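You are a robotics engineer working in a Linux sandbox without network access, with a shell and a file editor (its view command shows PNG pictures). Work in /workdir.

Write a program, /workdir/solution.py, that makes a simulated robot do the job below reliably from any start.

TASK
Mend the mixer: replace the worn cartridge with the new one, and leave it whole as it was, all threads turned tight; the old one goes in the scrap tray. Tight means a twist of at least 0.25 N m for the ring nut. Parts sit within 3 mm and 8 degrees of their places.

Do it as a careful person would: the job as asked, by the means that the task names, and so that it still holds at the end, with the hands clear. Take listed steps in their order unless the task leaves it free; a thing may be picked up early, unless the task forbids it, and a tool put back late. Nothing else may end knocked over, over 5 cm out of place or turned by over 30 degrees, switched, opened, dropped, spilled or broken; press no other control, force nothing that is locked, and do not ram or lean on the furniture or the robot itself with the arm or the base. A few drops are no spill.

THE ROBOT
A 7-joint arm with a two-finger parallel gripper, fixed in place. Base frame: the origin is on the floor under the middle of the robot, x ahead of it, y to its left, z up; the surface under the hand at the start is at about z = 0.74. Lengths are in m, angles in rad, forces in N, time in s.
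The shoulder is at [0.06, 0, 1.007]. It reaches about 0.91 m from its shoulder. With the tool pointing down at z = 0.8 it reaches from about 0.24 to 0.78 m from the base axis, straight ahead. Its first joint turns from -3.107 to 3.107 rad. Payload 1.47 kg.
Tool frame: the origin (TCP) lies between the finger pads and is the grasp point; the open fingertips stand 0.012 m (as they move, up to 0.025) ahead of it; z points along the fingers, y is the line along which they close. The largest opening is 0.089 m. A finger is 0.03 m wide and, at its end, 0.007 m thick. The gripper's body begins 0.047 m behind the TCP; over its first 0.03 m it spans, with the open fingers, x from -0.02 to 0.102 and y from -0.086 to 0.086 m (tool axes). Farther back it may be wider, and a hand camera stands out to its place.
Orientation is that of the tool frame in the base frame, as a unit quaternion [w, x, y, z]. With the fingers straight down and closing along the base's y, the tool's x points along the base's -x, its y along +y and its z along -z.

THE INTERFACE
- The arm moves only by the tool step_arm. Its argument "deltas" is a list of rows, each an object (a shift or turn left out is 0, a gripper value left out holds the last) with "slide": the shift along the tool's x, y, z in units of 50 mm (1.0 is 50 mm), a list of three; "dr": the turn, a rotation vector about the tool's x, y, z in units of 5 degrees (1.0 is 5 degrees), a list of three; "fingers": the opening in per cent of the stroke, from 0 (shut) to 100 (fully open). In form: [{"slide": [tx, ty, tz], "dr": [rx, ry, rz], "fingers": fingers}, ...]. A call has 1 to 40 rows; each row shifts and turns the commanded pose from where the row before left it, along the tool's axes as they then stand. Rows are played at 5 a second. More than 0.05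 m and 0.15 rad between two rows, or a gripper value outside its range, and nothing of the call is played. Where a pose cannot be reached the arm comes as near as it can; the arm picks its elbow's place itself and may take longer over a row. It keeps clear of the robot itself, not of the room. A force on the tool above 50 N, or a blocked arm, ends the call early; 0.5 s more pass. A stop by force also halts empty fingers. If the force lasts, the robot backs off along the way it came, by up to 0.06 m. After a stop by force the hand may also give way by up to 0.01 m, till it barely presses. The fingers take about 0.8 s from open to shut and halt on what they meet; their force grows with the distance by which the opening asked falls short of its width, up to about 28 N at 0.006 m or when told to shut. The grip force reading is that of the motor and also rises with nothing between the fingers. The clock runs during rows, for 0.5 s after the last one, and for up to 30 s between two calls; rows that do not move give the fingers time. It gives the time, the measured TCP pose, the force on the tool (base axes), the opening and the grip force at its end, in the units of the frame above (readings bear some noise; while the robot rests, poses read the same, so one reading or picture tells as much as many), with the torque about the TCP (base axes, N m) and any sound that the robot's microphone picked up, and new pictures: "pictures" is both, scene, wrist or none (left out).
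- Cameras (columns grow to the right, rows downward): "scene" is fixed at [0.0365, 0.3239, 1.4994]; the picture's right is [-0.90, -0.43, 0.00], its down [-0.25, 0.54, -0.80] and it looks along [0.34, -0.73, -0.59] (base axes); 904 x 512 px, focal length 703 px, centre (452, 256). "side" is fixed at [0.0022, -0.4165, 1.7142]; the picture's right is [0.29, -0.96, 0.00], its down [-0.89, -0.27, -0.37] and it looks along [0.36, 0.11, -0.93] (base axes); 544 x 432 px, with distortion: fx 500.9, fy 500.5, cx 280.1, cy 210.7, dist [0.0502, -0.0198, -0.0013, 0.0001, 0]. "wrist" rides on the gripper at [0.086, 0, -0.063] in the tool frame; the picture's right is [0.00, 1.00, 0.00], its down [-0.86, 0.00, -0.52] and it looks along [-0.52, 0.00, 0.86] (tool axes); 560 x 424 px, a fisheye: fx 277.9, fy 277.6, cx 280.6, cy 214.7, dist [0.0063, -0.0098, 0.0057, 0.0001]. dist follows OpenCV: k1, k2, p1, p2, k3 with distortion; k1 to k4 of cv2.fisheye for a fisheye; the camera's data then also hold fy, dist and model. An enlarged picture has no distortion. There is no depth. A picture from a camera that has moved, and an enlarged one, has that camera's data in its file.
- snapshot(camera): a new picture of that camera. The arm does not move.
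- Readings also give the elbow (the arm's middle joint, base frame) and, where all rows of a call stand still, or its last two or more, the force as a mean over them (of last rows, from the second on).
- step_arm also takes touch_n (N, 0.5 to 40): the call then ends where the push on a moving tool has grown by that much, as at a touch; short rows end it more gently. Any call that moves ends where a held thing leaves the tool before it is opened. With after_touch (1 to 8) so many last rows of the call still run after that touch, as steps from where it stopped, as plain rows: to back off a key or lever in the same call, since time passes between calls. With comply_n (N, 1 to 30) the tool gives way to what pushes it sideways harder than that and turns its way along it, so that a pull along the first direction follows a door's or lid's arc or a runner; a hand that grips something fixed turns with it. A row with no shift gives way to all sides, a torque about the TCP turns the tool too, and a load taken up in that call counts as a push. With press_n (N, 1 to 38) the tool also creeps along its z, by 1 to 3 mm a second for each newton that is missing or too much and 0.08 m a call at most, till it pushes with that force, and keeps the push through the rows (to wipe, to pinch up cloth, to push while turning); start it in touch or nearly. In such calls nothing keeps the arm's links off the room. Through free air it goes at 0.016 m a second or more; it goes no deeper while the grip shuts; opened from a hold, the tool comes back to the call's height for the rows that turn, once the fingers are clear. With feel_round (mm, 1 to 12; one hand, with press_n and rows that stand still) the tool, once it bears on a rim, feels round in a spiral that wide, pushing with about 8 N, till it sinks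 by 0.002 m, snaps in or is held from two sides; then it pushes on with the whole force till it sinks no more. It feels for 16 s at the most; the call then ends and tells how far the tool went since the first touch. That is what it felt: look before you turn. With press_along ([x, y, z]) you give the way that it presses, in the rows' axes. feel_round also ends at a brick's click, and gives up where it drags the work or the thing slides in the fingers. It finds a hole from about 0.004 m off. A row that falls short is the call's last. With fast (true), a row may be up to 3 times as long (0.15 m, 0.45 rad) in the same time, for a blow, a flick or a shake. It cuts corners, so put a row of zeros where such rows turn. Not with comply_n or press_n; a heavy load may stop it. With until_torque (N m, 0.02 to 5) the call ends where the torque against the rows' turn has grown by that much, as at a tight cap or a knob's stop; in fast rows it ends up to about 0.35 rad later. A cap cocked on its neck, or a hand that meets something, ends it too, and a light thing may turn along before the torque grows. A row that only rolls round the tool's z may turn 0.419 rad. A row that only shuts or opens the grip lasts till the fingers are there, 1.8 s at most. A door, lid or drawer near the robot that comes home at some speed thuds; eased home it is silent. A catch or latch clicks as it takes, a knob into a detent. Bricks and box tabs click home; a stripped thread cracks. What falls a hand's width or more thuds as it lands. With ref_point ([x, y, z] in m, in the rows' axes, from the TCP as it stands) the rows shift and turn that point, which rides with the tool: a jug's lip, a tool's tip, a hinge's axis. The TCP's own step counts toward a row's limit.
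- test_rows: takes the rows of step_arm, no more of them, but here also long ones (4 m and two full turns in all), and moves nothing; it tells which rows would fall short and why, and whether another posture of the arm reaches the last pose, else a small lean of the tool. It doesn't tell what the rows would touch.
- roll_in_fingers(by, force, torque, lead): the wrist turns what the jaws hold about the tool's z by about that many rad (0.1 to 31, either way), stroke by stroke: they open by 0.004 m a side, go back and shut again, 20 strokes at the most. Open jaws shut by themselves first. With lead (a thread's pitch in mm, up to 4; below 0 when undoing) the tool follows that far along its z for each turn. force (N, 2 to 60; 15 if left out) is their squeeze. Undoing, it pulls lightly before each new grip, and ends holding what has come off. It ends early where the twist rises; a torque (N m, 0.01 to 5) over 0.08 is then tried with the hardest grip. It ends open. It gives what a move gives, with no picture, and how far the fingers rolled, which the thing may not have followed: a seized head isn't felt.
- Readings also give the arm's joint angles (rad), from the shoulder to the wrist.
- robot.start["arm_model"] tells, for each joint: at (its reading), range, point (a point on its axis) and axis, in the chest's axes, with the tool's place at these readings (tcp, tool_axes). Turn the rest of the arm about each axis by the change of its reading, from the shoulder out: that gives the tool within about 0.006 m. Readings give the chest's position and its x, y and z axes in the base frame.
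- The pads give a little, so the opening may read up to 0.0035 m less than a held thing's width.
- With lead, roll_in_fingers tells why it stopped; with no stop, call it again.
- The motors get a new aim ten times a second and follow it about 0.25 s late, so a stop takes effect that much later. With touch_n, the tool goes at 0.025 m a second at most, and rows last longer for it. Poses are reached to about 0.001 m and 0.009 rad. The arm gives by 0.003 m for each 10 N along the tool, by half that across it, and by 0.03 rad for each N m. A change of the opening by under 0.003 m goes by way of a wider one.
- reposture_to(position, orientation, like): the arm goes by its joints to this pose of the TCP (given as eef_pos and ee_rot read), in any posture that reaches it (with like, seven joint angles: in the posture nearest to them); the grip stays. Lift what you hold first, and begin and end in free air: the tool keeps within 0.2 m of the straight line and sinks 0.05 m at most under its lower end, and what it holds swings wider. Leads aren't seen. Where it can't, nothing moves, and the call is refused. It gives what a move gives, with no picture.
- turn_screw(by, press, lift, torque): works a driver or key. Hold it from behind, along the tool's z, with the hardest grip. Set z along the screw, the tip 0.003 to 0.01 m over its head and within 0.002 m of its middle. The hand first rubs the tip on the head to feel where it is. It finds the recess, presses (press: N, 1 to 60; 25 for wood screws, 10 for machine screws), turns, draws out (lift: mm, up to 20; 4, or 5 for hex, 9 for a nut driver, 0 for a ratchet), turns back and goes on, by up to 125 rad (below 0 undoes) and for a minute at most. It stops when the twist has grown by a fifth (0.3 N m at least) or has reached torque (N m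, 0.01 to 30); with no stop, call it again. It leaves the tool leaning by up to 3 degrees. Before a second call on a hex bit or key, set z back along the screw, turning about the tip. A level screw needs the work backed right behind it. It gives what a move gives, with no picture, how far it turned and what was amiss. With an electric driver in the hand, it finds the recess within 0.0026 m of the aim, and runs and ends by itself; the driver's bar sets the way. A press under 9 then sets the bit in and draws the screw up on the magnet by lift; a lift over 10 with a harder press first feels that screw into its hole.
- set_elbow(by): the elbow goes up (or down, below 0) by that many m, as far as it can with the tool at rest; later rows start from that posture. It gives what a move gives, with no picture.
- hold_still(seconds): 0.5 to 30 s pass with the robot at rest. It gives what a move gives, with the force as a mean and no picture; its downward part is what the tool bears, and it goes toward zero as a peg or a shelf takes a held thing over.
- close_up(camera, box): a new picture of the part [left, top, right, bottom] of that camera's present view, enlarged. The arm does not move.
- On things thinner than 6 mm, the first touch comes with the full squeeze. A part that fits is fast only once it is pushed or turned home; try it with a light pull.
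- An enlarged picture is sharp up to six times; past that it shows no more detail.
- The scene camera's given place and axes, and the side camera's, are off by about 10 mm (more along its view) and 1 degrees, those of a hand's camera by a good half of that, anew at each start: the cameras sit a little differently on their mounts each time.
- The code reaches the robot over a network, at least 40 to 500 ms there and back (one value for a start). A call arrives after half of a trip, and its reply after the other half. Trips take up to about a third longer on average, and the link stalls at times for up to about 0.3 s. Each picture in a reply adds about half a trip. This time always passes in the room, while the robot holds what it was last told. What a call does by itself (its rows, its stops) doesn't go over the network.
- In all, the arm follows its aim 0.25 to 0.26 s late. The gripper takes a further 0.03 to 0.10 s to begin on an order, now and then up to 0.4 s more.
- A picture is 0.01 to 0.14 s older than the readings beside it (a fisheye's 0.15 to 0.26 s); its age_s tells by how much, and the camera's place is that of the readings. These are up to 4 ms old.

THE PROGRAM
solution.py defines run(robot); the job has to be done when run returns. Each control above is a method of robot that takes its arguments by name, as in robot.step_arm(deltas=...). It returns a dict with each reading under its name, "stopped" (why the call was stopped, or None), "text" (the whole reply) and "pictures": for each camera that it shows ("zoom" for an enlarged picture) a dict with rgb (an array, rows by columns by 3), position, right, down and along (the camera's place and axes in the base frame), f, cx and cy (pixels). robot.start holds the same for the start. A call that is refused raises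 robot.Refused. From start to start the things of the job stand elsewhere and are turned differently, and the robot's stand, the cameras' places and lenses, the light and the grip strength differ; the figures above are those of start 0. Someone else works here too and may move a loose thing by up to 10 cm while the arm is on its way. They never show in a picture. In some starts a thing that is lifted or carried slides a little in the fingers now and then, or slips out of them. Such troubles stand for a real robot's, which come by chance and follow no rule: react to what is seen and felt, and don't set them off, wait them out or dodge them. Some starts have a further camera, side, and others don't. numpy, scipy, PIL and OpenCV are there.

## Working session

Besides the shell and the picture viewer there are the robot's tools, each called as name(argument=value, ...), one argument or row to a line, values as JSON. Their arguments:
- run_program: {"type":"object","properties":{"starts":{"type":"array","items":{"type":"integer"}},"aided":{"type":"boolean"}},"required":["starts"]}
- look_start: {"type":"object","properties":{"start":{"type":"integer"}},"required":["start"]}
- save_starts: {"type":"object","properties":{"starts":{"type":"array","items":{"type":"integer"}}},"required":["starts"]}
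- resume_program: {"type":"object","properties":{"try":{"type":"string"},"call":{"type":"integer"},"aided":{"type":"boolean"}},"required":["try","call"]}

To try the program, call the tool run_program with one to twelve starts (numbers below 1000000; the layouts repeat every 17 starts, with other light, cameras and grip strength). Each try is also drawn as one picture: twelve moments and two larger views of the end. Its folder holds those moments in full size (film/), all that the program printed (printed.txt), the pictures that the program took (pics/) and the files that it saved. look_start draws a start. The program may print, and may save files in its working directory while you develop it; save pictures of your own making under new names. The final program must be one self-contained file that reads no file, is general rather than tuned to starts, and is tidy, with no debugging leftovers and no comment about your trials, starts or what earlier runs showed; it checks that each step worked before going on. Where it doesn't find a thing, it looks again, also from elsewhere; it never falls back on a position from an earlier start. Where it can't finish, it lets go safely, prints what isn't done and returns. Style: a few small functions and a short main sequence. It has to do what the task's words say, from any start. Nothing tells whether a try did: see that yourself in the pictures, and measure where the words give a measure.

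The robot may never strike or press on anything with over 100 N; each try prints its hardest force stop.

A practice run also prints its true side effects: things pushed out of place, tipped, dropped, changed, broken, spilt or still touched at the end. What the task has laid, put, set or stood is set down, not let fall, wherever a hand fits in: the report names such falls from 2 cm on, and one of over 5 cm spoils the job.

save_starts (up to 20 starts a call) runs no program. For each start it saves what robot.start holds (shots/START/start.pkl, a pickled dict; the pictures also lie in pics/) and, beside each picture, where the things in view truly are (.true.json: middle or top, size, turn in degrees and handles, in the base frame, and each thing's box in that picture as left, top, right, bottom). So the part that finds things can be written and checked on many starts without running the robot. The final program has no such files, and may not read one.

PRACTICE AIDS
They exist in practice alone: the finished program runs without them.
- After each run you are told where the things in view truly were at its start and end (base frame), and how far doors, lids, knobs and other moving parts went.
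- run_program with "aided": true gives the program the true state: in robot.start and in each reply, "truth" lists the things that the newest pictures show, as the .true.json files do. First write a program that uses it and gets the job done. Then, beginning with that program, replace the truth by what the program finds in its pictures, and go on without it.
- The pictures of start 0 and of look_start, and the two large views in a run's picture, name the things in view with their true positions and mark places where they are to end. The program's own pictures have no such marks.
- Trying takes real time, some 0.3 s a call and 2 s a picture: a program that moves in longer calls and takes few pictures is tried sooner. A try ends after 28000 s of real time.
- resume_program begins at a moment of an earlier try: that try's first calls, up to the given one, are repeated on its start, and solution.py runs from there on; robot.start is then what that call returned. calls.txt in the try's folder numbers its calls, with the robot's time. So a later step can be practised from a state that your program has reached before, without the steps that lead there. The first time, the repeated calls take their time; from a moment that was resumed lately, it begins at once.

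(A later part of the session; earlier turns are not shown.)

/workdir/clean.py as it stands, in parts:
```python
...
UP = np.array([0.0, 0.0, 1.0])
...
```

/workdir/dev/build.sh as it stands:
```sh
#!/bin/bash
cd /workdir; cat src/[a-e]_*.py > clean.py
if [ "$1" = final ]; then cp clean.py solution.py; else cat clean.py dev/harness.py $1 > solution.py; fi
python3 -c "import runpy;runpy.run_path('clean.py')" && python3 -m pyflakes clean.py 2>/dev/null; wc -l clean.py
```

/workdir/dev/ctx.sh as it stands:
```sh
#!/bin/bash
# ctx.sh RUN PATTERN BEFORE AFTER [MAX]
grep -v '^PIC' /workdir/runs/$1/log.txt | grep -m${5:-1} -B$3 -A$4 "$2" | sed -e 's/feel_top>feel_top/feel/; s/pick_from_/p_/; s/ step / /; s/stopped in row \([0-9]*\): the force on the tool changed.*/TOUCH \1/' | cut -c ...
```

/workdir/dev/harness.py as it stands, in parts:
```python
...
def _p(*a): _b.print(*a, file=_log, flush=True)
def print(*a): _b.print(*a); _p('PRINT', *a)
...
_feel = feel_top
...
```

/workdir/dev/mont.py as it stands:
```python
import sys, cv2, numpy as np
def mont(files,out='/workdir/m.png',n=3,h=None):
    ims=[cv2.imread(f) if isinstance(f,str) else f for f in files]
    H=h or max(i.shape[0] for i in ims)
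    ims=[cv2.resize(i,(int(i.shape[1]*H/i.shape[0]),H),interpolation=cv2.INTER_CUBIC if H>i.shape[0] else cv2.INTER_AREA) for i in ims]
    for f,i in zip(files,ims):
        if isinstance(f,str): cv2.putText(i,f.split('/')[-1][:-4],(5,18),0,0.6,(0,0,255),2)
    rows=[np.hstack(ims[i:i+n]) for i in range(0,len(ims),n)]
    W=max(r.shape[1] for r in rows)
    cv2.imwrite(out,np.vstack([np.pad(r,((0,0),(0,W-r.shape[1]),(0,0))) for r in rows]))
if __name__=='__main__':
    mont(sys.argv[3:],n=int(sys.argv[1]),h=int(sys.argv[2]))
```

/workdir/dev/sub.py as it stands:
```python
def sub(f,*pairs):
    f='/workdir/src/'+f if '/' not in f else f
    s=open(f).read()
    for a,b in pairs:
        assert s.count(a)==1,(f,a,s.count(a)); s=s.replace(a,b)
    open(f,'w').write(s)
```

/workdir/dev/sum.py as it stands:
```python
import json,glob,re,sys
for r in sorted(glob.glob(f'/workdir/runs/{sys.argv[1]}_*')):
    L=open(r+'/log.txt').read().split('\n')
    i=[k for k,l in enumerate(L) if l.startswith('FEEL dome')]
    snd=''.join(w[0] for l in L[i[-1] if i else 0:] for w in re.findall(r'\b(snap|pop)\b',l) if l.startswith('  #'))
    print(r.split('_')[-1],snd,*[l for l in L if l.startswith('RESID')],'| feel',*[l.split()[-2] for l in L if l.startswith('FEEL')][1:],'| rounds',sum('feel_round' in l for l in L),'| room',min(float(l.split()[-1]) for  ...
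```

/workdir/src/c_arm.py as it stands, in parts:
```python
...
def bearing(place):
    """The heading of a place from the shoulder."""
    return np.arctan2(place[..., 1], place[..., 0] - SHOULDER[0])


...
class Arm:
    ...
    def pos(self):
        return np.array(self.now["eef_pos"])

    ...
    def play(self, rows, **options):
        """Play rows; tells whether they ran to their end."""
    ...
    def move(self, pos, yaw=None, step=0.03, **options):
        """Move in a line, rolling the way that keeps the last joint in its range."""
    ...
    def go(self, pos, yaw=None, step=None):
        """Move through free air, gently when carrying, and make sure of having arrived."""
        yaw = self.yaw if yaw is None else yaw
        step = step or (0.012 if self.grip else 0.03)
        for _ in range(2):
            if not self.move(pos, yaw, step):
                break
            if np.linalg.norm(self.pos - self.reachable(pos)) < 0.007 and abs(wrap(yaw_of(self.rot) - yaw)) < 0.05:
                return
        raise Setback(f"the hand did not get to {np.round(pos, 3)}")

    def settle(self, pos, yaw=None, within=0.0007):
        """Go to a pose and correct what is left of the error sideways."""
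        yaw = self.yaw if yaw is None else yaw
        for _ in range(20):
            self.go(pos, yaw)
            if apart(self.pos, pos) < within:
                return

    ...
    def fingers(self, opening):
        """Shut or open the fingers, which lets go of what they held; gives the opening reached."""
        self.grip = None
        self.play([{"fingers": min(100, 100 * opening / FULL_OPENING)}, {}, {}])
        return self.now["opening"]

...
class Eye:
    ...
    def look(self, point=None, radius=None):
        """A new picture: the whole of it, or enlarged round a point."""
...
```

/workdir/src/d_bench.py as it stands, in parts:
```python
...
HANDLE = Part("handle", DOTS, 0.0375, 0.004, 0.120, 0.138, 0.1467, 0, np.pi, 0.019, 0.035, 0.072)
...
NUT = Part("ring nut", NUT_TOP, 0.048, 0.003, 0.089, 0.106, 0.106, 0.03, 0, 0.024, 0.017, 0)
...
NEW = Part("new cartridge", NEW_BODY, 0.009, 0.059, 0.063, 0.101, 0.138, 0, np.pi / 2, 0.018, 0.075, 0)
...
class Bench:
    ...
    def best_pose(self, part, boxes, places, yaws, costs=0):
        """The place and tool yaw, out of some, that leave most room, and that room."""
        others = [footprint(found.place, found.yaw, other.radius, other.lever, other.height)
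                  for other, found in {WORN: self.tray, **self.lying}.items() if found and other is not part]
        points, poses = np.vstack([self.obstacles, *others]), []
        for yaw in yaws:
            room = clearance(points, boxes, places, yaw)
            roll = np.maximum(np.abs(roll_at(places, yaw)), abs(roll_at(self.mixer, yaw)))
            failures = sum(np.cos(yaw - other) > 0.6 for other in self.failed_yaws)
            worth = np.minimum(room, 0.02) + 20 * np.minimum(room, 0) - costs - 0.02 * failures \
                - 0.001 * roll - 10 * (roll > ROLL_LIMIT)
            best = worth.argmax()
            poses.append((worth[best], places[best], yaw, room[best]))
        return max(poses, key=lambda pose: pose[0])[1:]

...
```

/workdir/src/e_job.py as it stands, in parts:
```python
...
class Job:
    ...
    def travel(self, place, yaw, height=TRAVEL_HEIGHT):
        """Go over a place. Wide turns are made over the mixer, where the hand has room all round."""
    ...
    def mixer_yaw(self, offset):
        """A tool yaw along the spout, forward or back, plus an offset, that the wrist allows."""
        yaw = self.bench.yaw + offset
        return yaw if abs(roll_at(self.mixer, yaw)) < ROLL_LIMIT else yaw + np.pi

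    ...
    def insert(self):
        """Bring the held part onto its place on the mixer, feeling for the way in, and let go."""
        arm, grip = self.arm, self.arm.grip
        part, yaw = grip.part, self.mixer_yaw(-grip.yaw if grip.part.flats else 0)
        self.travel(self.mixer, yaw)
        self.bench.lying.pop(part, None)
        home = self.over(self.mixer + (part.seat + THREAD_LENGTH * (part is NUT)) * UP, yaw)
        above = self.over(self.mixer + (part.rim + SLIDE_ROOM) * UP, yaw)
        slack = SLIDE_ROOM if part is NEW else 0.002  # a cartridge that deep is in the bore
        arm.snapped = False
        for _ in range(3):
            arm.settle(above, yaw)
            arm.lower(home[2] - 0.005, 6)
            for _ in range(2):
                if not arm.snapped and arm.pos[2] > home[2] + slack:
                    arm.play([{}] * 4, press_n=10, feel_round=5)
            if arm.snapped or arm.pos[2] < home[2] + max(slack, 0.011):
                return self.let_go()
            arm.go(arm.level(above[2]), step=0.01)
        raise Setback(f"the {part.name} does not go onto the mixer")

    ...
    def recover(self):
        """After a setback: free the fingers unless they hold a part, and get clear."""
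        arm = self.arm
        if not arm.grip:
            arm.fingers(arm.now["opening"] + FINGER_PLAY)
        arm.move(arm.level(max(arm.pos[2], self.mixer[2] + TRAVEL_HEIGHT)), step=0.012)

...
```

```bash
cd /workdir; dev/ctx.sh 023_start204 slipped 6 4; dev/ctx.sh 023_start216 'did not get' 5 1; grep -h 'room -' runs/023_start21[3689]/log.txt; dev/ctx.sh 023_start222 slipped 2 0; grep PIC runs/023_start204/log.txt | tail -1 | python3 -c "
import sys,json
for l in sys.stdin: print(json.loads(l[4:])['truth']['mixer handle'])"; ls runs/023_start204/pics/*.png | sed -n '15,22p'; python3 dev/mont.py 3 424 $(ls runs/023_start204/pics/*.png | sed -n '18,21p') runs/023_start212/map.png runs/023_start213/map.png
```

```text
  #58 p_mixer>lift t94 [0.4352, -0.2628, 0.9623] y-91.0 F [-0.6, -0.8, -0.2] T 0.0 o 0.0375 j -0.063 0.979  
POSE handle 556 [-0.089 -0.091] yaw -179 room 0.018
  #59 park>travel t104 [0.4351, -0.2654, 0.9615] y90.1 F [-0.1, -0.9, -0.7] T 0.0 o 0.0375 j -0.136 -2.183  
  #60 park>travel t107 [0.3456, -0.175, 0.9585] y90.0 F [0.3, -0.8, -1.4] T -0.03 o 0.0375 j -0.047 -2.098  
  #61 park t108 [0.3457, -0.1754, 0.9586] y89.8 F [0.3, -1.0, -0.8] T -0.03 o 0.0375 j -0.047 -2.098  
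  #63 park>set_down t111 [0.3445, -0.1758, 0.8328] y89.8 F [-1.0, 0.0, -0.2] T 0.03 o 0.0 j -0.084 -2.1  stopped in row 13: the held thing left the tool; the commanded pose is
PRINT Setback: the handle slipped out of the fingers
  #64 recover t112 [0.3451, -0.1762, 0.8334] y89.8 F [0.0, -0.2, 0.1] T -0.01 o 0.0181 j -0.082 -2.1  
  #65 recover t115 [0.3441, -0.1764, 0.9593] y89.8 F [-0.1, 1.2, -0.1] T 0.01 o 0.0181 j -0.087 -2.087  
  #66 p_mat t117 [0.3441, -0.1765, 0.9591] y89.8 F [-0.1, -0.3, 0.0] T 0.0 o 0.056 j -0.087 -2.087  
POSE handle 1 [-0.089 -0.091] yaw -179 room 0.018
  #76 p_mixer>feel t133 [0.4347, -0.3147, 0.9209] y-89.8 F [0.2, 0.4, -0.3] T 0.03 o 0.0304 j -0.089 0.86  
  #77 p_mixer>feel t134 [0.4349, -0.3148, 0.9218] y-89.8 F [-0.4, 0.1, 0.4] T 0.01 o 0.0304 j -0.089 0.869  
  #78 p_mixer>feel touch_n t140 [0.4362, -0.3149, 0.8814] y-89.8 F [-0.6, -0.3, 0.7] T 0.01 o 0.0304 j -0.093 0.859  TOUCH 24
  #79 p_mixer>feel press_n t141 [0.4368, -0.3148, 0.8813] y-90.0 F [-3.0, 3.1, 9.8] T -0.05 o 0.0314 j -0.093 0.862  
  #80 p_mixer>feel t142 [0.4368, -0.3148, 0.8831] y-89.8 F [-0.8, -0.6, -0.2] T 0.0 o 0.0305 j -0.094 0.86  stopped in row 2: the held thing left the tool; the commanded pose 
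PRINT Setback: the hand did not get to [ 0.435 -0.315  0.921]
  #81 recover t144 [0.4364, -0.3144, 0.8822] y-89.8 F [0.0, 0.7, 0.6] T 0.0 o 0.0485 j -0.094 0.86  
POSE new cartridge 1 [ 0.127 -0.201] yaw 63 room -0.013
POSE dome 1 [-0.151 -0.054] yaw -23 room -0.002
POSE new cartridge 1 [ 0.114 -0.037] yaw -49 room -0.003
POSE handle 1 [ 0.043 -0.212] yaw 158 room -0.038
  #199 p_mat>lift t363 [0.6596, 0.3301, 0.8371] y148.7 F [-0.1, 0.1, -1.0] T -0.03 o 0.009 j -0.028 -2.101  
  #200 p_mat>lift t366 [0.661, 0.33, 0.9226] y148.7 F [-0.8, -0.1, 1.4] T -0.03 o 0.0 j -0.012 -2.096  stopped in row 9: the held thing left the tool; the commanded pose is 
PRINT Setback: the new cartridge slipped out of the fingers
{'name': 'mixer handle', 'centre': [0.38, -0.321, 0.754], 'size': [0.11, 0.038, 0.035], 'yaw': -12.0, 'tilt': 90, 'foot_top_z': [0.727, 0.78], 'n': 238}
runs/023_start204/pics/037_zoom.png
runs/023_start204/pics/041_zoom.png
runs/023_start204/pics/077_wrist.png
runs/023_start204/pics/086_zoom.png
runs/023_start204/pics/092_wrist.png
runs/023_start204/pics/097_wrist.png
runs/023_start204/pics/101_wrist.png
runs/023_start204/pics/106_wrist.png
```

View /workdir/m.png

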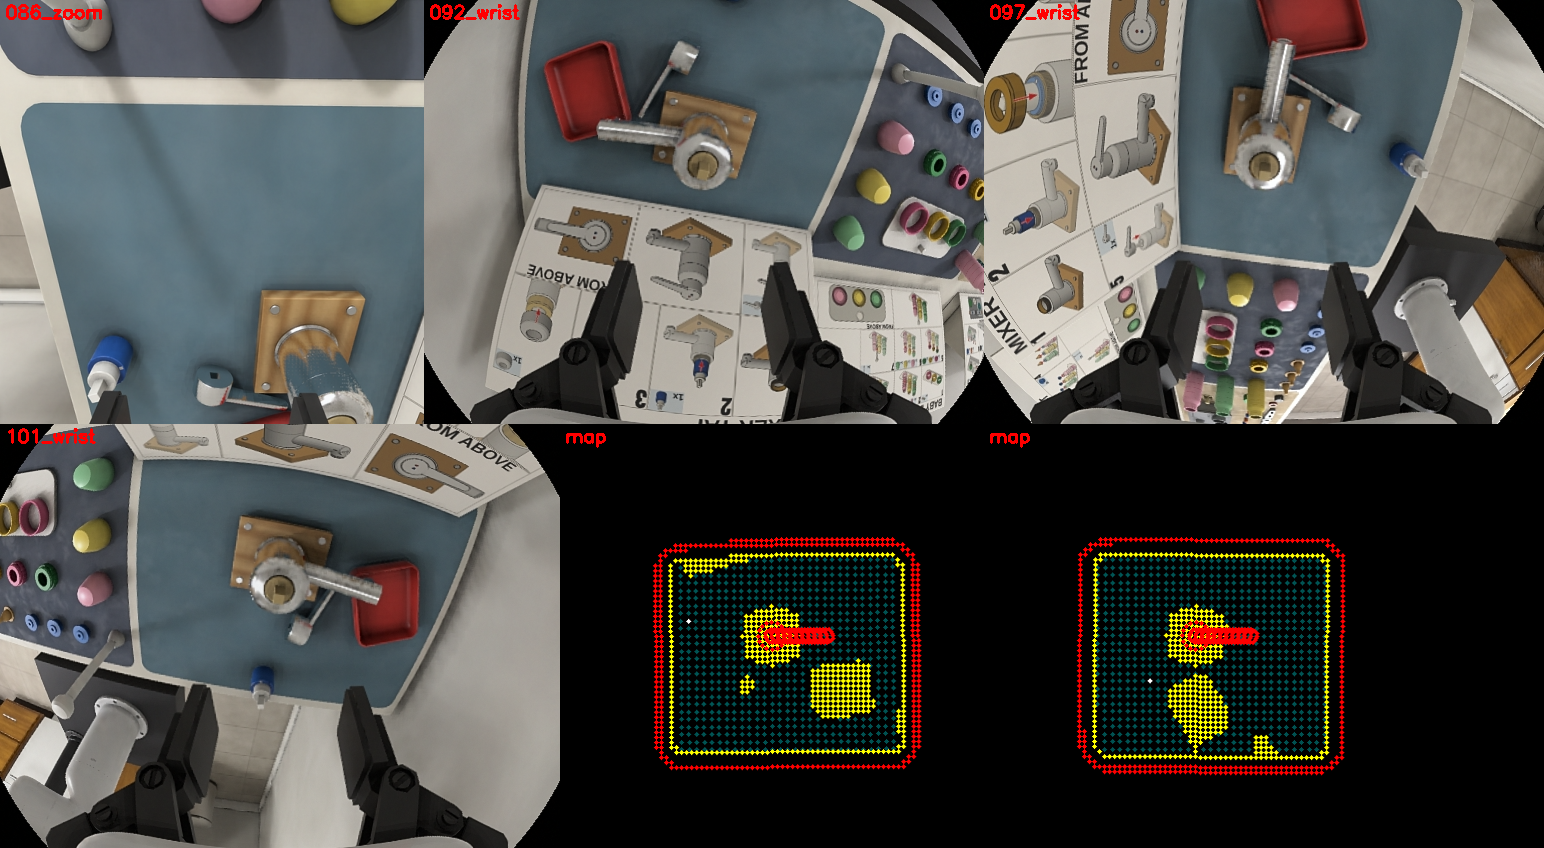

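```bash
cd /workdir; python3 - <<'E'
import sys; sys.path.insert(0,'dev')
from sub import sub
sub('c_arm.py',
('''        for _ in range(2):
            if not self.move(pos, yaw, step):
                break
''','''        for _ in range(3):
            if not self.move(pos, yaw, step) and "left the tool" not in self.now["stopped"]:
                break
'''))
sub('d_bench.py',
('''np.minimum(room, 0.02) + 20 * np.minimum(room, 0) - costs''','''np.minimum(room, 0.02) - (room < 0) - costs'''))
E
cat > dev/x_meas.py <<'E'

def _shots(self, tag, heights=False):
    arm = self.arm; o, z, yaw0 = arm.now['opening'], arm.pos[2], arm.yaw; M = self.mixer
    arm.fingers(0.075); arm.go(M + 0.185 * UP, step=0.015)
    for roll in (1.57, -1.57):
        arm.settle(M + 0.185 * UP, bearing(M) - roll); arm.play([{}] * 2)
        v = self.eye.look(M + 0.12 * UP, 0.03)
        c = v.camera; np.savez('meas_%s_%d.npz' % (tag, roll > 0), M=M, Y=self.bench.yaw, **{k: c[k] for k in ('rgb', 'position', 'right', 'down', 'along', 'f', 'cx', 'cy')})
    if heights:
        arm.go(M + 0.185 * UP, self.mixer_yaw(0))
        _p('HEIGHT', tag, np.round([_feel(arm, M, p) * 1000 for p in (NEW, NEW, NEW, NUT, NUT)], 2))
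        arm.fingers(0.075)
    arm.go(M + 0.185 * UP, yaw0)
_centre, _tighten, _screw, _pickm = Job.centre_cartridge, Job.tighten, Job.screw_on, Job.pick_from_mixer
def _c(self): _shots(self, 'a'); _centre(self); _shots(self, 'b')
def _t(self, z): _shots(self, 'c'); return _tighten(self, z)
def _s(self): _screw(self); _shots(self, 'd', True)
def _pm(self, part):
    if part is NUT: self.travel(self.mixer, self.mixer_yaw(0)); _shots(self, 'o', True)
    _pickm(self, part)
Job.centre_cartridge, Job.tighten, Job.screw_on, Job.pick_from_mixer = _c, _t, _s, _pm
_att = Job.attempt
def _a(self, step, *args):
    if args == (HANDLE,) and step == self.install:
        try: step(*args)
        except Setback as e: print('Setback', e); self.recover()
        return True
    return _att(self, step, *args)
Job.attempt = _a
E
dev/build.sh dev/x_meas.py
```

```text
957 clean.py
```

run_program(
  starts=[212,217,219,223,224,225,226,227,228,230,231,234],
  aided=true,
)

```text
start 212: the program ran to its end; ended at 311 s after 147 calls; force stops 0; side effects: mx cover is still touched; picture: runs/024_start212/film.png
truly, at the start (base frame, m): new cartridge middle [0.364, 0.438, 0.777], turned -15.0 degrees; dome cover middle [0.415, 0.535, 0.843], turned 0.0 degrees; mixer handle middle [0.451, 0.535, 0.878], turned 0.0 degrees; scrap top [0.546, 0.433, 0.744], turned -82.0 degrees; carrier handle middle [0.177, 0.365, 0.828], turned 0.0 degrees; scrap tray middle [0.546, 0.433, 0.754], turned -82.0 degrees
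truly, at the end (base frame, m): new cartridge middle [0.364, 0.438, 0.777], turned -15.0 degrees; ring nut middle [0.415, 0.535, 0.837], turned 0.0 degrees; dome cover middle [0.517, 0.575, 0.794], turned 107.0 degrees; mixer handle middle [0.285, 0.566, 0.758], turned 1.0 degrees; worn cartridge middle [0.415, 0.535, 0.84], turned 0.0 degrees; scrap top [0.546, 0.433, 0.744], turned -82.0 degrees; scrap tray middle [0.546, 0.433, 0.754], turned -82.0 degrees; tap leaflet middle [0.422, 0.801, 0.873], turned 16.0 degrees; yellow hood middle [0.155, 0.535, 0.763], turned 0.0 degrees; green hood middle [0.155, 0.62, 0.763], turned 0.0 degrees; pink hood middle [0.155, 0.455, 0.763], turned 0.0 degrees; carrier handle middle [0.177, 0.365, 0.828], turned 0.0 degrees
Setback: the hand did not get to [0.55  0.595 0.96 ]
Setback: the hand did not get to [0.55  0.595 0.96 ]
Setback: the hand did not get to [0.55  0.595 0.96 ]
Setback: the hand did not get to [0.55  0.595 0.96 ]
Setback: the hand did not get to [0.55  0.595 0.96 ]
Setback: the hand did not get to [0.55  0.595 0.96 ]
Setback: the hand did not get to [0.55  0.595 0.96 ]
Setback: the hand did not get to [0.55  0.595 0.96 ]
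Setback: the hand did not get to [0.55  0.595 0.96 ]
Setback: the hand did not get to [0.55  0.595 0.96 ]
Setback: the hand did not get to [0.55  0.595 0.96 ]
Setback: the hand did not get to [0.55  0.595 0.96 ]
Not done: take off the dome; unscrew the ring nut; put the worn cartridge in the scrap tray; put in the new cartridge; screw the ring nut tight; put on the dome; put on the handle

start 217: the program ran to its end; ended at 874 s after 505 calls; force stops 0; side effects: none; picture: runs/024_start217/film.png
truly, at the start (base frame, m): new cartridge middle [0.458, 0.441, 0.777], turned -26.0 degrees; dome cover middle [0.265, 0.585, 0.843], turned 0.0 degrees; mixer handle middle [0.301, 0.585, 0.878], turned 0.0 degrees; scrap top [0.263, 0.45, 0.744], turned 149.0 degrees
truly, at the end (base frame, m): new cartridge middle [0.265, 0.585, 0.84], turned 0.0 degrees; dome cover middle [0.265, 0.585, 0.843], turned -1.0 degrees; mixer handle middle [0.301, 0.585, 0.876], turned 0.0 degrees; worn cartridge middle [0.269, 0.45, 0.781], turned 0.0 degrees; scrap top [0.263, 0.45, 0.744], turned 149.0 degrees; scrap tray middle [0.263, 0.45, 0.754], turned 149.0 degrees; carrier handle middle [0.027, 0.415, 0.828], turned 0.0 degrees; tap leaflet middle [0.271, 0.887, 0.873], turned 2.0 degrees; yellow hood middle [0.005, 0.585, 0.763], turned 0.0 degrees; pink hood middle [0.005, 0.505, 0.763], turned 0.0 degrees; green hood middle [0.005, 0.67, 0.763], turned 0.0 degrees; vent insert middle [-0.043, 0.415, 0.749], turned 0.0 degrees
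Setback the handle has not snapped on
The mixer is mended.

start 219: the program ran to its end; ended at 284 s after 187 calls; force stops 0; side effects: none; picture: runs/024_start219/film.png
truly, at the start (base frame, m): new cartridge middle [0.532, 0.41, 0.777], turned 115.0 degrees; dome cover middle [0.365, 0.485, 0.843], turned 0.0 degrees; mixer handle middle [0.401, 0.485, 0.878], turned 0.0 degrees; scrap top [0.326, 0.332, 0.744], turned 139.0 degrees; carrier handle middle [0.127, 0.315, 0.828], turned 0.0 degrees; green collar middle [-0.01, 0.41, 0.749], turned 0.0 degrees; pink hood middle [0.105, 0.405, 0.763], turned 0.0 degrees; vent insert middle [-0.009, 0.315, 0.749], turned 0.0 degrees; vent insert middle [0.057, 0.315, 0.749], turned 0.0 degrees; vent insert middle [-0.075, 0.315, 0.749], turned 0.0 degrees; pink collar middle [-0.095, 0.41, 0.749], turned 0.0 degrees; yellow hood middle [0.105, 0.485, 0.763], turned 0.0 degrees; bottle teat middle [-0.164, 0.315, 0.758], turned 0.0 degrees; yellow collar middle [-0.18, 0.41, 0.749], turned 0.0 degrees; bottle carrier middle [-0.095, 0.533, 0.753], turned 0.0 degrees; green hood middle [0.105, 0.57, 0.763], turned 0.0 degrees
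truly, at the end (base frame, m): new cartridge middle [0.532, 0.41, 0.777], turned 115.0 degrees; dome cover middle [0.365, 0.485, 0.843], turned 0.0 degrees; mixer handle middle [0.253, 0.572, 0.753], turned 162.0 degrees; worn cartridge middle [0.365, 0.485, 0.84], turned 0.0 degrees; scrap top [0.326, 0.332, 0.744], turned 139.0 degrees; tap leaflet middle [0.374, 0.699, 0.873], turned 2.0 degrees; scrap tray middle [0.326, 0.332, 0.754], turned 139.0 degrees; carrier handle middle [0.127, 0.315, 0.828], turned 0.0 degrees; yellow hood middle [0.105, 0.485, 0.763], turned 0.0 degrees; pink hood middle [0.105, 0.405, 0.763], turned 0.0 degrees; green hood middle [0.105, 0.57, 0.763], turned 0.0 degrees; vent insert middle [0.057, 0.315, 0.749], turned 0.0 degrees
Setback: the handle slipped out of the fingers
Setback: the handle is not on the mixer
Setback: the handle was not found
Setback: the handle is not on the mixer
Setback: the handle was not found
Setback: the handle is not on the mixer
Not done: take off the handle; take off the dome; unscrew the ring nut; put the worn cartridge in the scrap tray; put in the new cartridge; screw the ring nut tight; put on the dome; put on the handle

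start 223: the program ran to its end; ended at 897 s after 492 calls; force stops 0; side effects: none; picture: runs/024_start223/film.png
truly, at the start (base frame, m): new cartridge middle [0.302, -0.25, 0.777], turned 65.0 degrees; dome cover middle [0.435, -0.265, 0.843], turned -90.0 degrees; mixer handle middle [0.435, -0.301, 0.878], turned -90.0 degrees; scrap top [0.323, -0.363, 0.744], turned 12.0 degrees; scrap tray middle [0.323, -0.363, 0.754], turned 12.0 degrees; carrier handle middle [0.265, -0.027, 0.828], turned -90.0 degrees
truly, at the end (base frame, m): new cartridge middle [0.435, -0.265, 0.84], turned -90.0 degrees; dome cover middle [0.435, -0.265, 0.843], turned -90.0 degrees; mixer handle middle [0.435, -0.301, 0.878], turned -90.0 degrees; worn cartridge middle [0.326, -0.363, 0.781], turned -45.0 degrees; scrap top [0.323, -0.363, 0.744], turned 12.0 degrees; scrap tray middle [0.323, -0.363, 0.754], turned 12.0 degrees; tap leaflet middle [0.697, -0.307, 0.873], turned -90.0 degrees; carrier handle middle [0.265, -0.027, 0.828], turned -90.0 degrees; yellow hood middle [0.435, -0.005, 0.763], turned -90.0 degrees; pink hood middle [0.355, -0.005, 0.763], turned -90.0 degrees; green hood middle [0.52, -0.005, 0.763], turned -90.0 degrees; vent insert middle [0.265, 0.043, 0.749], turned -90.0 degrees
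The mixer is mended.

start 224: the program ran to its end; ended at 906 s after 523 calls; force stops 0; side effects: none; picture: runs/024_start224/film.png
truly, at the start (base frame, m): new cartridge middle [0.554, 0.483, 0.777], turned 91.0 degrees; dome cover middle [0.365, 0.585, 0.843], turned 0.0 degrees; mixer handle middle [0.401, 0.585, 0.878], turned 0.0 degrees; scrap top [0.36, 0.434, 0.744], turned -20.0 degrees
truly, at the end (base frame, m): new cartridge middle [0.365, 0.585, 0.84], turned -180.0 degrees; dome cover middle [0.365, 0.585, 0.843], turned 0.0 degrees; mixer handle middle [0.401, 0.585, 0.878], turned 0.0 degrees; worn cartridge middle [0.361, 0.438, 0.781], turned 0.0 degrees; scrap top [0.36, 0.434, 0.744], turned -20.0 degrees; scrap tray middle [0.36, 0.434, 0.754], turned -20.0 degrees; tap leaflet middle [0.385, 0.859, 0.873], turned 1.0 degrees; carrier handle middle [0.127, 0.415, 0.828], turned 0.0 degrees; yellow hood middle [0.105, 0.585, 0.763], turned 0.0 degrees; pink hood middle [0.105, 0.505, 0.763], turned 0.0 degrees; green hood middle [0.105, 0.67, 0.763], turned 0.0 degrees; vent insert middle [0.057, 0.415, 0.749], turned 0.0 degrees
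The mixer is mended.

start 225: the program ran to its end; ended at 873 s after 522 calls; force stops 0; side effects: none; picture: runs/024_start225/film.png
truly, at the start (base frame, m): new cartridge middle [0.241, 0.375, 0.777], turned -15.0 degrees; dome cover middle [0.365, 0.485, 0.843], turned 0.0 degrees; mixer handle middle [0.401, 0.485, 0.878], turned 0.0 degrees; scrap top [0.554, 0.442, 0.744], turned -178.0 degrees; carrier handle middle [0.127, 0.315, 0.828], turned 0.0 degrees
truly, at the end (base frame, m): new cartridge middle [0.366, 0.485, 0.84], turned 0.0 degrees; dome cover middle [0.365, 0.485, 0.843], turned 0.0 degrees; mixer handle middle [0.401, 0.485, 0.878], turned 0.0 degrees; worn cartridge middle [0.548, 0.441, 0.781], turned 156.0 degrees; scrap top [0.554, 0.442, 0.744], turned -178.0 degrees; tap leaflet middle [0.376, 0.714, 0.873], turned -5.0 degrees; scrap tray middle [0.554, 0.442, 0.754], turned -178.0 degrees; carrier handle middle [0.127, 0.315, 0.828], turned 0.0 degrees; yellow hood middle [0.105, 0.485, 0.763], turned 0.0 degrees; pink hood middle [0.105, 0.405, 0.763], turned 0.0 degrees; green hood middle [0.105, 0.57, 0.763], turned 0.0 degrees; vent insert middle [0.057, 0.315, 0.749], turned 0.0 degrees
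The mixer is mended.

start 226: the program ran to its end; ended at 984 s after 530 calls; force stops 0; side effects: none; picture: runs/024_start226/film.png
truly, at the start (base frame, m): new cartridge middle [0.424, 0.354, 0.777], turned 7.0 degrees; dome cover middle [0.315, 0.535, 0.843], turned 0.0 degrees; mixer handle middle [0.351, 0.535, 0.878], turned 0.0 degrees; scrap top [0.443, 0.515, 0.744], turned 69.0 degrees; carrier handle middle [0.077, 0.365, 0.828], turned 0.0 degrees
truly, at the end (base frame, m): dome cover middle [0.315, 0.535, 0.843], turned 0.0 degrees; mixer handle middle [0.351, 0.535, 0.878], turned 0.0 degrees; worn cartridge middle [0.461, 0.495, 0.781], turned -67.0 degrees; scrap top [0.443, 0.515, 0.744], turned 69.0 degrees; tap leaflet middle [0.312, 0.761, 0.873], turned -6.0 degrees; scrap tray middle [0.443, 0.515, 0.754], turned 69.0 degrees; carrier handle middle [0.077, 0.365, 0.828], turned 0.0 degrees; yellow hood middle [0.055, 0.535, 0.763], turned 0.0 degrees; pink hood middle [0.055, 0.455, 0.763], turned 0.0 degrees; green hood middle [0.055, 0.62, 0.763], turned 0.0 degrees; vent insert middle [0.007, 0.365, 0.749], turned 0.0 degrees
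The mixer is mended.

start 227: the program ran to its end; ended at 913 s after 526 calls; force stops 0; side effects: none; picture: runs/024_start227/film.png
truly, at the start (base frame, m): new cartridge middle [0.26, -0.354, 0.777], turned 38.0 degrees; dome cover middle [0.435, -0.415, 0.843], turned -90.0 degrees; mixer handle middle [0.435, -0.451, 0.878], turned -90.0 degrees; scrap top [0.316, -0.571, 0.744], turned -20.0 degrees; carrier handle middle [0.265, -0.177, 0.828], turned -90.0 degrees
truly, at the end (base frame, m): new cartridge middle [0.435, -0.415, 0.84], turned -90.0 degrees; dome cover middle [0.435, -0.415, 0.843], turned 119.0 degrees; mixer handle middle [0.435, -0.451, 0.876], turned -90.0 degrees; worn cartridge middle [0.316, -0.574, 0.781], turned 0.0 degrees; scrap top [0.316, -0.572, 0.744], turned -20.0 degrees; tap leaflet middle [0.641, -0.432, 0.873], turned -105.0 degrees; scrap tray middle [0.316, -0.572, 0.754], turned -20.0 degrees; carrier handle middle [0.265, -0.177, 0.828], turned -90.0 degrees; yellow hood middle [0.435, -0.155, 0.763], turned -90.0 degrees; pink hood middle [0.355, -0.155, 0.763], turned -90.0 degrees; green hood middle [0.52, -0.155, 0.763], turned -90.0 degrees; vent insert middle [0.265, -0.107, 0.749], turned -90.0 degrees
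Setback the handle has not snapped on
The mixer is mended.

start 228: the program ran to its end; ended at 858 s after 485 calls; force stops 0; side effects: none; picture: runs/024_start228/film.png
truly, at the start (base frame, m): new cartridge middle [0.3, -0.529, 0.777], turned -108.0 degrees; dome cover middle [0.435, -0.365, 0.843], turned -90.0 degrees; mixer handle middle [0.435, -0.401, 0.878], turned -90.0 degrees; scrap top [0.476, -0.497, 0.744], turned -154.0 degrees
truly, at the end (base frame, m): new cartridge middle [0.436, -0.365, 0.84], turned 90.0 degrees; dome cover middle [0.435, -0.365, 0.843], turned 90.0 degrees; mixer handle middle [0.435, -0.401, 0.878], turned -90.0 degrees; worn cartridge middle [0.493, -0.5, 0.781], turned -179.0 degrees; scrap top [0.476, -0.497, 0.744], turned -154.0 degrees; scrap tray middle [0.476, -0.497, 0.754], turned -154.0 degrees; tap leaflet middle [0.689, -0.37, 0.873], turned -95.0 degrees; carrier handle middle [0.265, -0.127, 0.828], turned -90.0 degrees; yellow hood middle [0.435, -0.105, 0.763], turned -90.0 degrees; pink hood middle [0.355, -0.105, 0.763], turned -90.0 degrees; green hood middle [0.52, -0.105, 0.763], turned -90.0 degrees; vent insert middle [0.265, -0.057, 0.749], turned -90.0 degrees
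The mixer is mended.

start 230: the program ran to its end; ended at 1056 s after 530 calls; force stops 0; side effects: none; picture: runs/024_start230/film.png
truly, at the start (base frame, m): new cartridge middle [0.233, -0.541, 0.777], turned 154.0 degrees; dome cover middle [0.435, -0.415, 0.843], turned -90.0 degrees; mixer handle middle [0.435, -0.451, 0.878], turned -90.0 degrees; scrap top [0.299, -0.419, 0.744], turned 119.0 degrees; carrier handle middle [0.265, -0.177, 0.828], turned -90.0 degrees; yellow hood middle [0.435, -0.155, 0.763], turned -90.0 degrees; green hood middle [0.52, -0.155, 0.763], turned -90.0 degrees; pink hood middle [0.355, -0.155, 0.763], turned -90.0 degrees
truly, at the end (base frame, m): new cartridge middle [0.435, -0.415, 0.84], turned 89.0 degrees; dome cover middle [0.435, -0.415, 0.843], turned -90.0 degrees; mixer handle middle [0.435, -0.451, 0.878], turned -90.0 degrees; worn cartridge middle [0.3, -0.422, 0.781], turned -90.0 degrees; scrap top [0.299, -0.419, 0.744], turned 119.0 degrees; scrap tray middle [0.299, -0.419, 0.754], turned 119.0 degrees; carrier handle middle [0.265, -0.177, 0.828], turned -90.0 degrees; yellow hood middle [0.435, -0.155, 0.763], turned -90.0 degrees; pink hood middle [0.355, -0.155, 0.763], turned -90.0 degrees; green hood middle [0.52, -0.155, 0.763], turned -90.0 degrees; tap leaflet middle [0.761, -0.435, 0.873], turned -93.0 degrees; vent insert middle [0.265, -0.107, 0.749], turned -90.0 degrees
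The mixer is mended.

start 231: the program ran to its end; ended at 1125 s after 519 calls; force stops 0; side effects: none; picture: runs/024_start231/film.png
truly, at the start (base frame, m): new cartridge middle [0.427, 0.409, 0.777], turned 142.0 degrees; dome cover middle [0.415, 0.485, 0.843], turned 0.0 degrees; mixer handle middle [0.451, 0.485, 0.878], turned 0.0 degrees; scrap top [0.594, 0.471, 0.744], turned 122.0 degrees; carrier handle middle [0.177, 0.315, 0.828], turned 0.0 degrees; green collar middle [0.04, 0.41, 0.749], turned 0.0 degrees; vent insert middle [0.041, 0.315, 0.749], turned 0.0 degrees; vent insert middle [-0.025, 0.315, 0.749], turned 0.0 degrees; pink collar middle [-0.045, 0.41, 0.749], turned 0.0 degrees; pink hood middle [0.155, 0.405, 0.763], turned 0.0 degrees; vent insert middle [0.107, 0.315, 0.749], turned 0.0 degrees; bottle teat middle [-0.114, 0.315, 0.758], turned 0.0 degrees; yellow hood middle [0.155, 0.485, 0.763], turned 0.0 degrees; yellow collar middle [-0.13, 0.41, 0.749], turned 0.0 degrees; bottle carrier middle [-0.045, 0.533, 0.753], turned 0.0 degrees; yellow baby bottle middle [-0.245, 0.4, 0.796], turned 0.0 degrees
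truly, at the end (base frame, m): new cartridge middle [0.415, 0.485, 0.84], turned 180.0 degrees; dome cover middle [0.415, 0.485, 0.843], turned 1.0 degrees; mixer handle middle [0.451, 0.485, 0.878], turned 0.0 degrees; worn cartridge middle [0.58, 0.448, 0.781], turned 112.0 degrees; scrap top [0.595, 0.471, 0.744], turned 122.0 degrees; scrap tray middle [0.595, 0.471, 0.754], turned 122.0 degrees; carrier handle middle [0.177, 0.315, 0.828], turned 0.0 degrees; yellow hood middle [0.155, 0.485, 0.763], turned 0.0 degrees; tap leaflet middle [0.429, 0.799, 0.873], turned -1.0 degrees; pink hood middle [0.155, 0.405, 0.763], turned 0.0 degrees; green hood middle [0.155, 0.57, 0.763], turned 0.0 degrees; vent insert middle [0.107, 0.315, 0.749], turned 0.0 degrees
The mixer is mended.

start 234: the program ran to its end; ended at 957 s after 488 calls; force stops 0; side effects: none; picture: runs/024_start234/film.png
truly, at the start (base frame, m): new cartridge middle [0.458, 0.441, 0.777], turned -26.0 degrees; dome cover middle [0.265, 0.585, 0.843], turned 0.0 degrees; mixer handle middle [0.301, 0.585, 0.878], turned 0.0 degrees; scrap top [0.263, 0.45, 0.744], turned 149.0 degrees; carrier handle middle [0.027, 0.415, 0.828], turned 0.0 degrees; scrap tray middle [0.263, 0.45, 0.754], turned 149.0 degrees; pink hood middle [0.005, 0.505, 0.763], turned 0.0 degrees
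truly, at the end (base frame, m): new cartridge middle [0.265, 0.585, 0.84], turned 0.0 degrees; dome cover middle [0.265, 0.585, 0.843], turned 0.0 degrees; mixer handle middle [0.301, 0.585, 0.878], turned 0.0 degrees; worn cartridge middle [0.266, 0.45, 0.781], turned 0.0 degrees; scrap top [0.263, 0.45, 0.744], turned 149.0 degrees; scrap tray middle [0.263, 0.45, 0.754], turned 149.0 degrees; carrier handle middle [0.027, 0.415, 0.828], turned 0.0 degrees; tap leaflet middle [0.271, 0.887, 0.873], turned 2.0 degrees; yellow hood middle [0.005, 0.585, 0.763], turned 0.0 degrees; pink hood middle [0.005, 0.505, 0.763], turned 0.0 degrees; green hood middle [0.005, 0.67, 0.763], turned 0.0 degrees; vent insert middle [-0.043, 0.415, 0.749], turned 0.0 degrees
The mixer is mended.
```

```bash
cd /workdir; python3 dev/sum.py 024 | cut -d'|' -f1,3,4; grep HEIGHT runs/024*/log.txt | cut -c15-; ls runs/024_start212
```

```text
start212 p | rounds 0 | room 0.003 
start217 spspspsp | rounds 0 | room 0.008 
217/log.txt:HEIGHT o [0.2  0.1  0.1  0.09 0.29]
217/log.txt:HEIGHT d [0.1  0.   0.3  0.19 0.29]
223/log.txt:HEIGHT o [-0.1   0.   -0.1   0.09 -0.01]
223/log.txt:HEIGHT d [-0.2   0.1   0.1   0.09 -0.11]
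224/log.txt:HEIGHT o [0.1  0.2  0.3  0.49 0.49]
224/log.txt:HEIGHT d [0.6  0.5  0.3  0.29 0.29]
225/log.txt:HEIGHT o [0.1  0.   0.2  0.09 0.19]
225/log.txt:HEIGHT d [0.1  0.   0.   0.09 0.39]
226/log.txt:HEIGHT o [0.3  0.2  0.1  0.39 0.29]
226/log.txt:HEIGHT d [0.1  0.2  0.1  0.29 0.29]
227/log.txt:HEIGHT o [0.4  0.3  0.5  0.49 0.39]
227/log.txt:HEIGHT d [0.5  0.7  0.4  0.69 0.59]
228/log.txt:HEIGHT o [0.2  0.1  0.2  0.19 0.29]
228/log.txt:HEIGHT d [0.1  0.1  0.1  0.39 0.19]
230/log.txt:HEIGHT o [-0.   -0.    0.1   0.29  0.29]
230/log.txt:HEIGHT d [-0.   -0.    0.1   0.39  0.19]
231/log.txt:HEIGHT o [0.3  0.4  0.2  0.39 0.39]
231/log.txt:HEIGHT d [0.3  0.4  0.3  0.39 0.69]
234/log.txt:HEIGHT o [-0.    0.3  -0.    0.19 -0.01]
234/log.txt:HEIGHT d [-0.   -0.2  -0.    0.19  0.19]
calls.txt
film
film.png
log.txt
map.png
pics
printed.txt
solution.pyTraceback (most recent call last):
  File "/workdir/dev/sum.py", line 6, in <module>
    print(r.split('_')[-1],snd,*[l for l in L if l.startswith('RESID')],'| feel',*[l.split()[-2] for l in L if l.startswith('FEEL')][1:],'| rounds',sum('feel_round' in l for l in L),'| room',min(float(l.split()[-1]) for l in L if l.startswith('POSE')),'| park',*[re.search(r'\[.*\]',l).group().replace(' ','') for l in L if re.match(r'POSE [a-z ]* \d{3} ',l)])
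                                                                                                                                                                                               ~~~^^^^^^^^^^^^^^^^^^^^^^^^^^^^^^^^^^^^^^^^^^^^^^^^^^^^^^^^^
ValueError: min() iterable argument is empty
```

```bash
cd /workdir; sed -i "s/min(float(l.split()\[-1\]) for l in L if l.startswith('POSE'))/min([1]+[float(l.split()[-1]) for l in L if l.startswith('POSE')])/" dev/sum.py; python3 dev/sum.py 024 | cut -d'|' -f1,3,4; ls runs/024_start217; dev/ctx.sh 024_start212 'did not get' 6 3 | cut -c1-230; dev/ctx.sh 024_start219 slipped 4 0;  grep PIC runs/024_start219/log.txt | tail -1 | python3 -c "
import sys,json
for l in sys.stdin: print(json.loads(l[4:])['truth']['mixer handle'])"
```

```text
start212 p | rounds 0 | room 0.003 
start217 spspspsp | rounds 0 | room 0.008 
start219 p | rounds 0 | room 1 
start223 sps | rounds 0 | room 0.008 
start224 s | rounds 0 | room 0.008 
start225 s | rounds 0 | room 0.012 
start226 s | rounds 1 | room 0.008 
start227 spspspsp | rounds 0 | room 0.001 
start228 sps | rounds 0 | room 0.012 
start230 sps | rounds 0 | room -0.015 
start231 s | rounds 0 | room -0.016 
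start234 s | rounds 0 | room 0.008 
calls.txt
film
film.png
log.txt
map.png
meas_a_0.npz
meas_a_1.npz
meas_b_0.npz
meas_b_1.npz
meas_c_0.npz
meas_c_1.npz
meas_d_0.npz
meas_d_1.npz
meas_o_0.npz
meas_o_1.npz
pics
printed.txt
solution.py
  #87 p_mixer>lift t142 [0.413, 0.5338, 0.9588] y0.2 F [-0.1, 0.2, -1.6] T 0.01 o 0.0548 j -0.047 0.969  
POSE dome 624 [0.135 0.061] yaw 90 room 0.003
  #88 park>travel t150 [0.416, 0.5355, 0.9593] y89.7 F [-0.2, 0.6, -0.2] T 0.01 o 0.0548 j 0.225 -0.511  
  #89 park>travel t154 [0.5005, 0.5738, 0.8105] y89.7 F [-0.2, 1.8, 0.5] T 0.0 o 0.0548 j 0.176 -0.613  
  #90 park>travel t154 [0.5028, 0.5735, 0.81] y90.0 F [-0.7, 3.5, 0.2] T -0.03 o 0.0548 j 0.169 -0.628  
  #91 park>travel t155 [0.5031, 0.5734, 0.8097] y90.0 F [-0.8, 3.4, 0.5] T 0.0 o 0.0548 j 0.169 -0.628  
PRINT Setback: the hand did not get to [0.55  0.595 0.96 ]
  #92 recover t158 [0.5034, 0.5731, 0.8092] y90.0 F [-0.4, 4.0, -1.2] T -0.02 o 0.0548 j 0.08 -0.646  
POSE dome 624 [0.135 0.061] yaw 90 room 0.003
  #93 park>travel t166 [0.503, 0.573, 0.809] y90.2 F [2.5, 7.9, -1.4] T 0.05 o 0.0548 j 0.058 -0.651  
  #54 p_mixer>grasp touch_n t91 [0.3644, 0.4852, 0.8888] y-0.5 F [0.2, 0.1, 0.7] T 0.0 o 0.0554 j -0.035 1.011  
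  #55 p_mixer>grasp t92 [0.3644, 0.4848, 0.8888] y-0.5 F [-0.8, -0.7, 0.5] T -0.02 o 0.0376 j -0.035 1.011  
  #56 p_mixer>lift t94 [0.3642, 0.4846, 0.9009] y-0.5 F [0.5, -0.4, -0.5] T 0.0 o 0.0376 j -0.033 1.011 pop 
  #57 p_mixer>lift t96 [0.3648, 0.4846, 0.9598] y-0.1 F [-0.3, 0.3, -0.3] T -0.03 o 0.0 j -0.026 1.002 thud stopped in row 5: the held thing left the tool; the commanded pose 
PRINT Setback: the handle slipped out of the fingers
{'name': 'mixer handle', 'centre': [0.253, 0.572, 0.753], 'size': [0.11, 0.038, 0.035], 'yaw': 162.0, 'tilt': 175, 'foot_top_z': [0.731, 0.775], 'n': 174}
```

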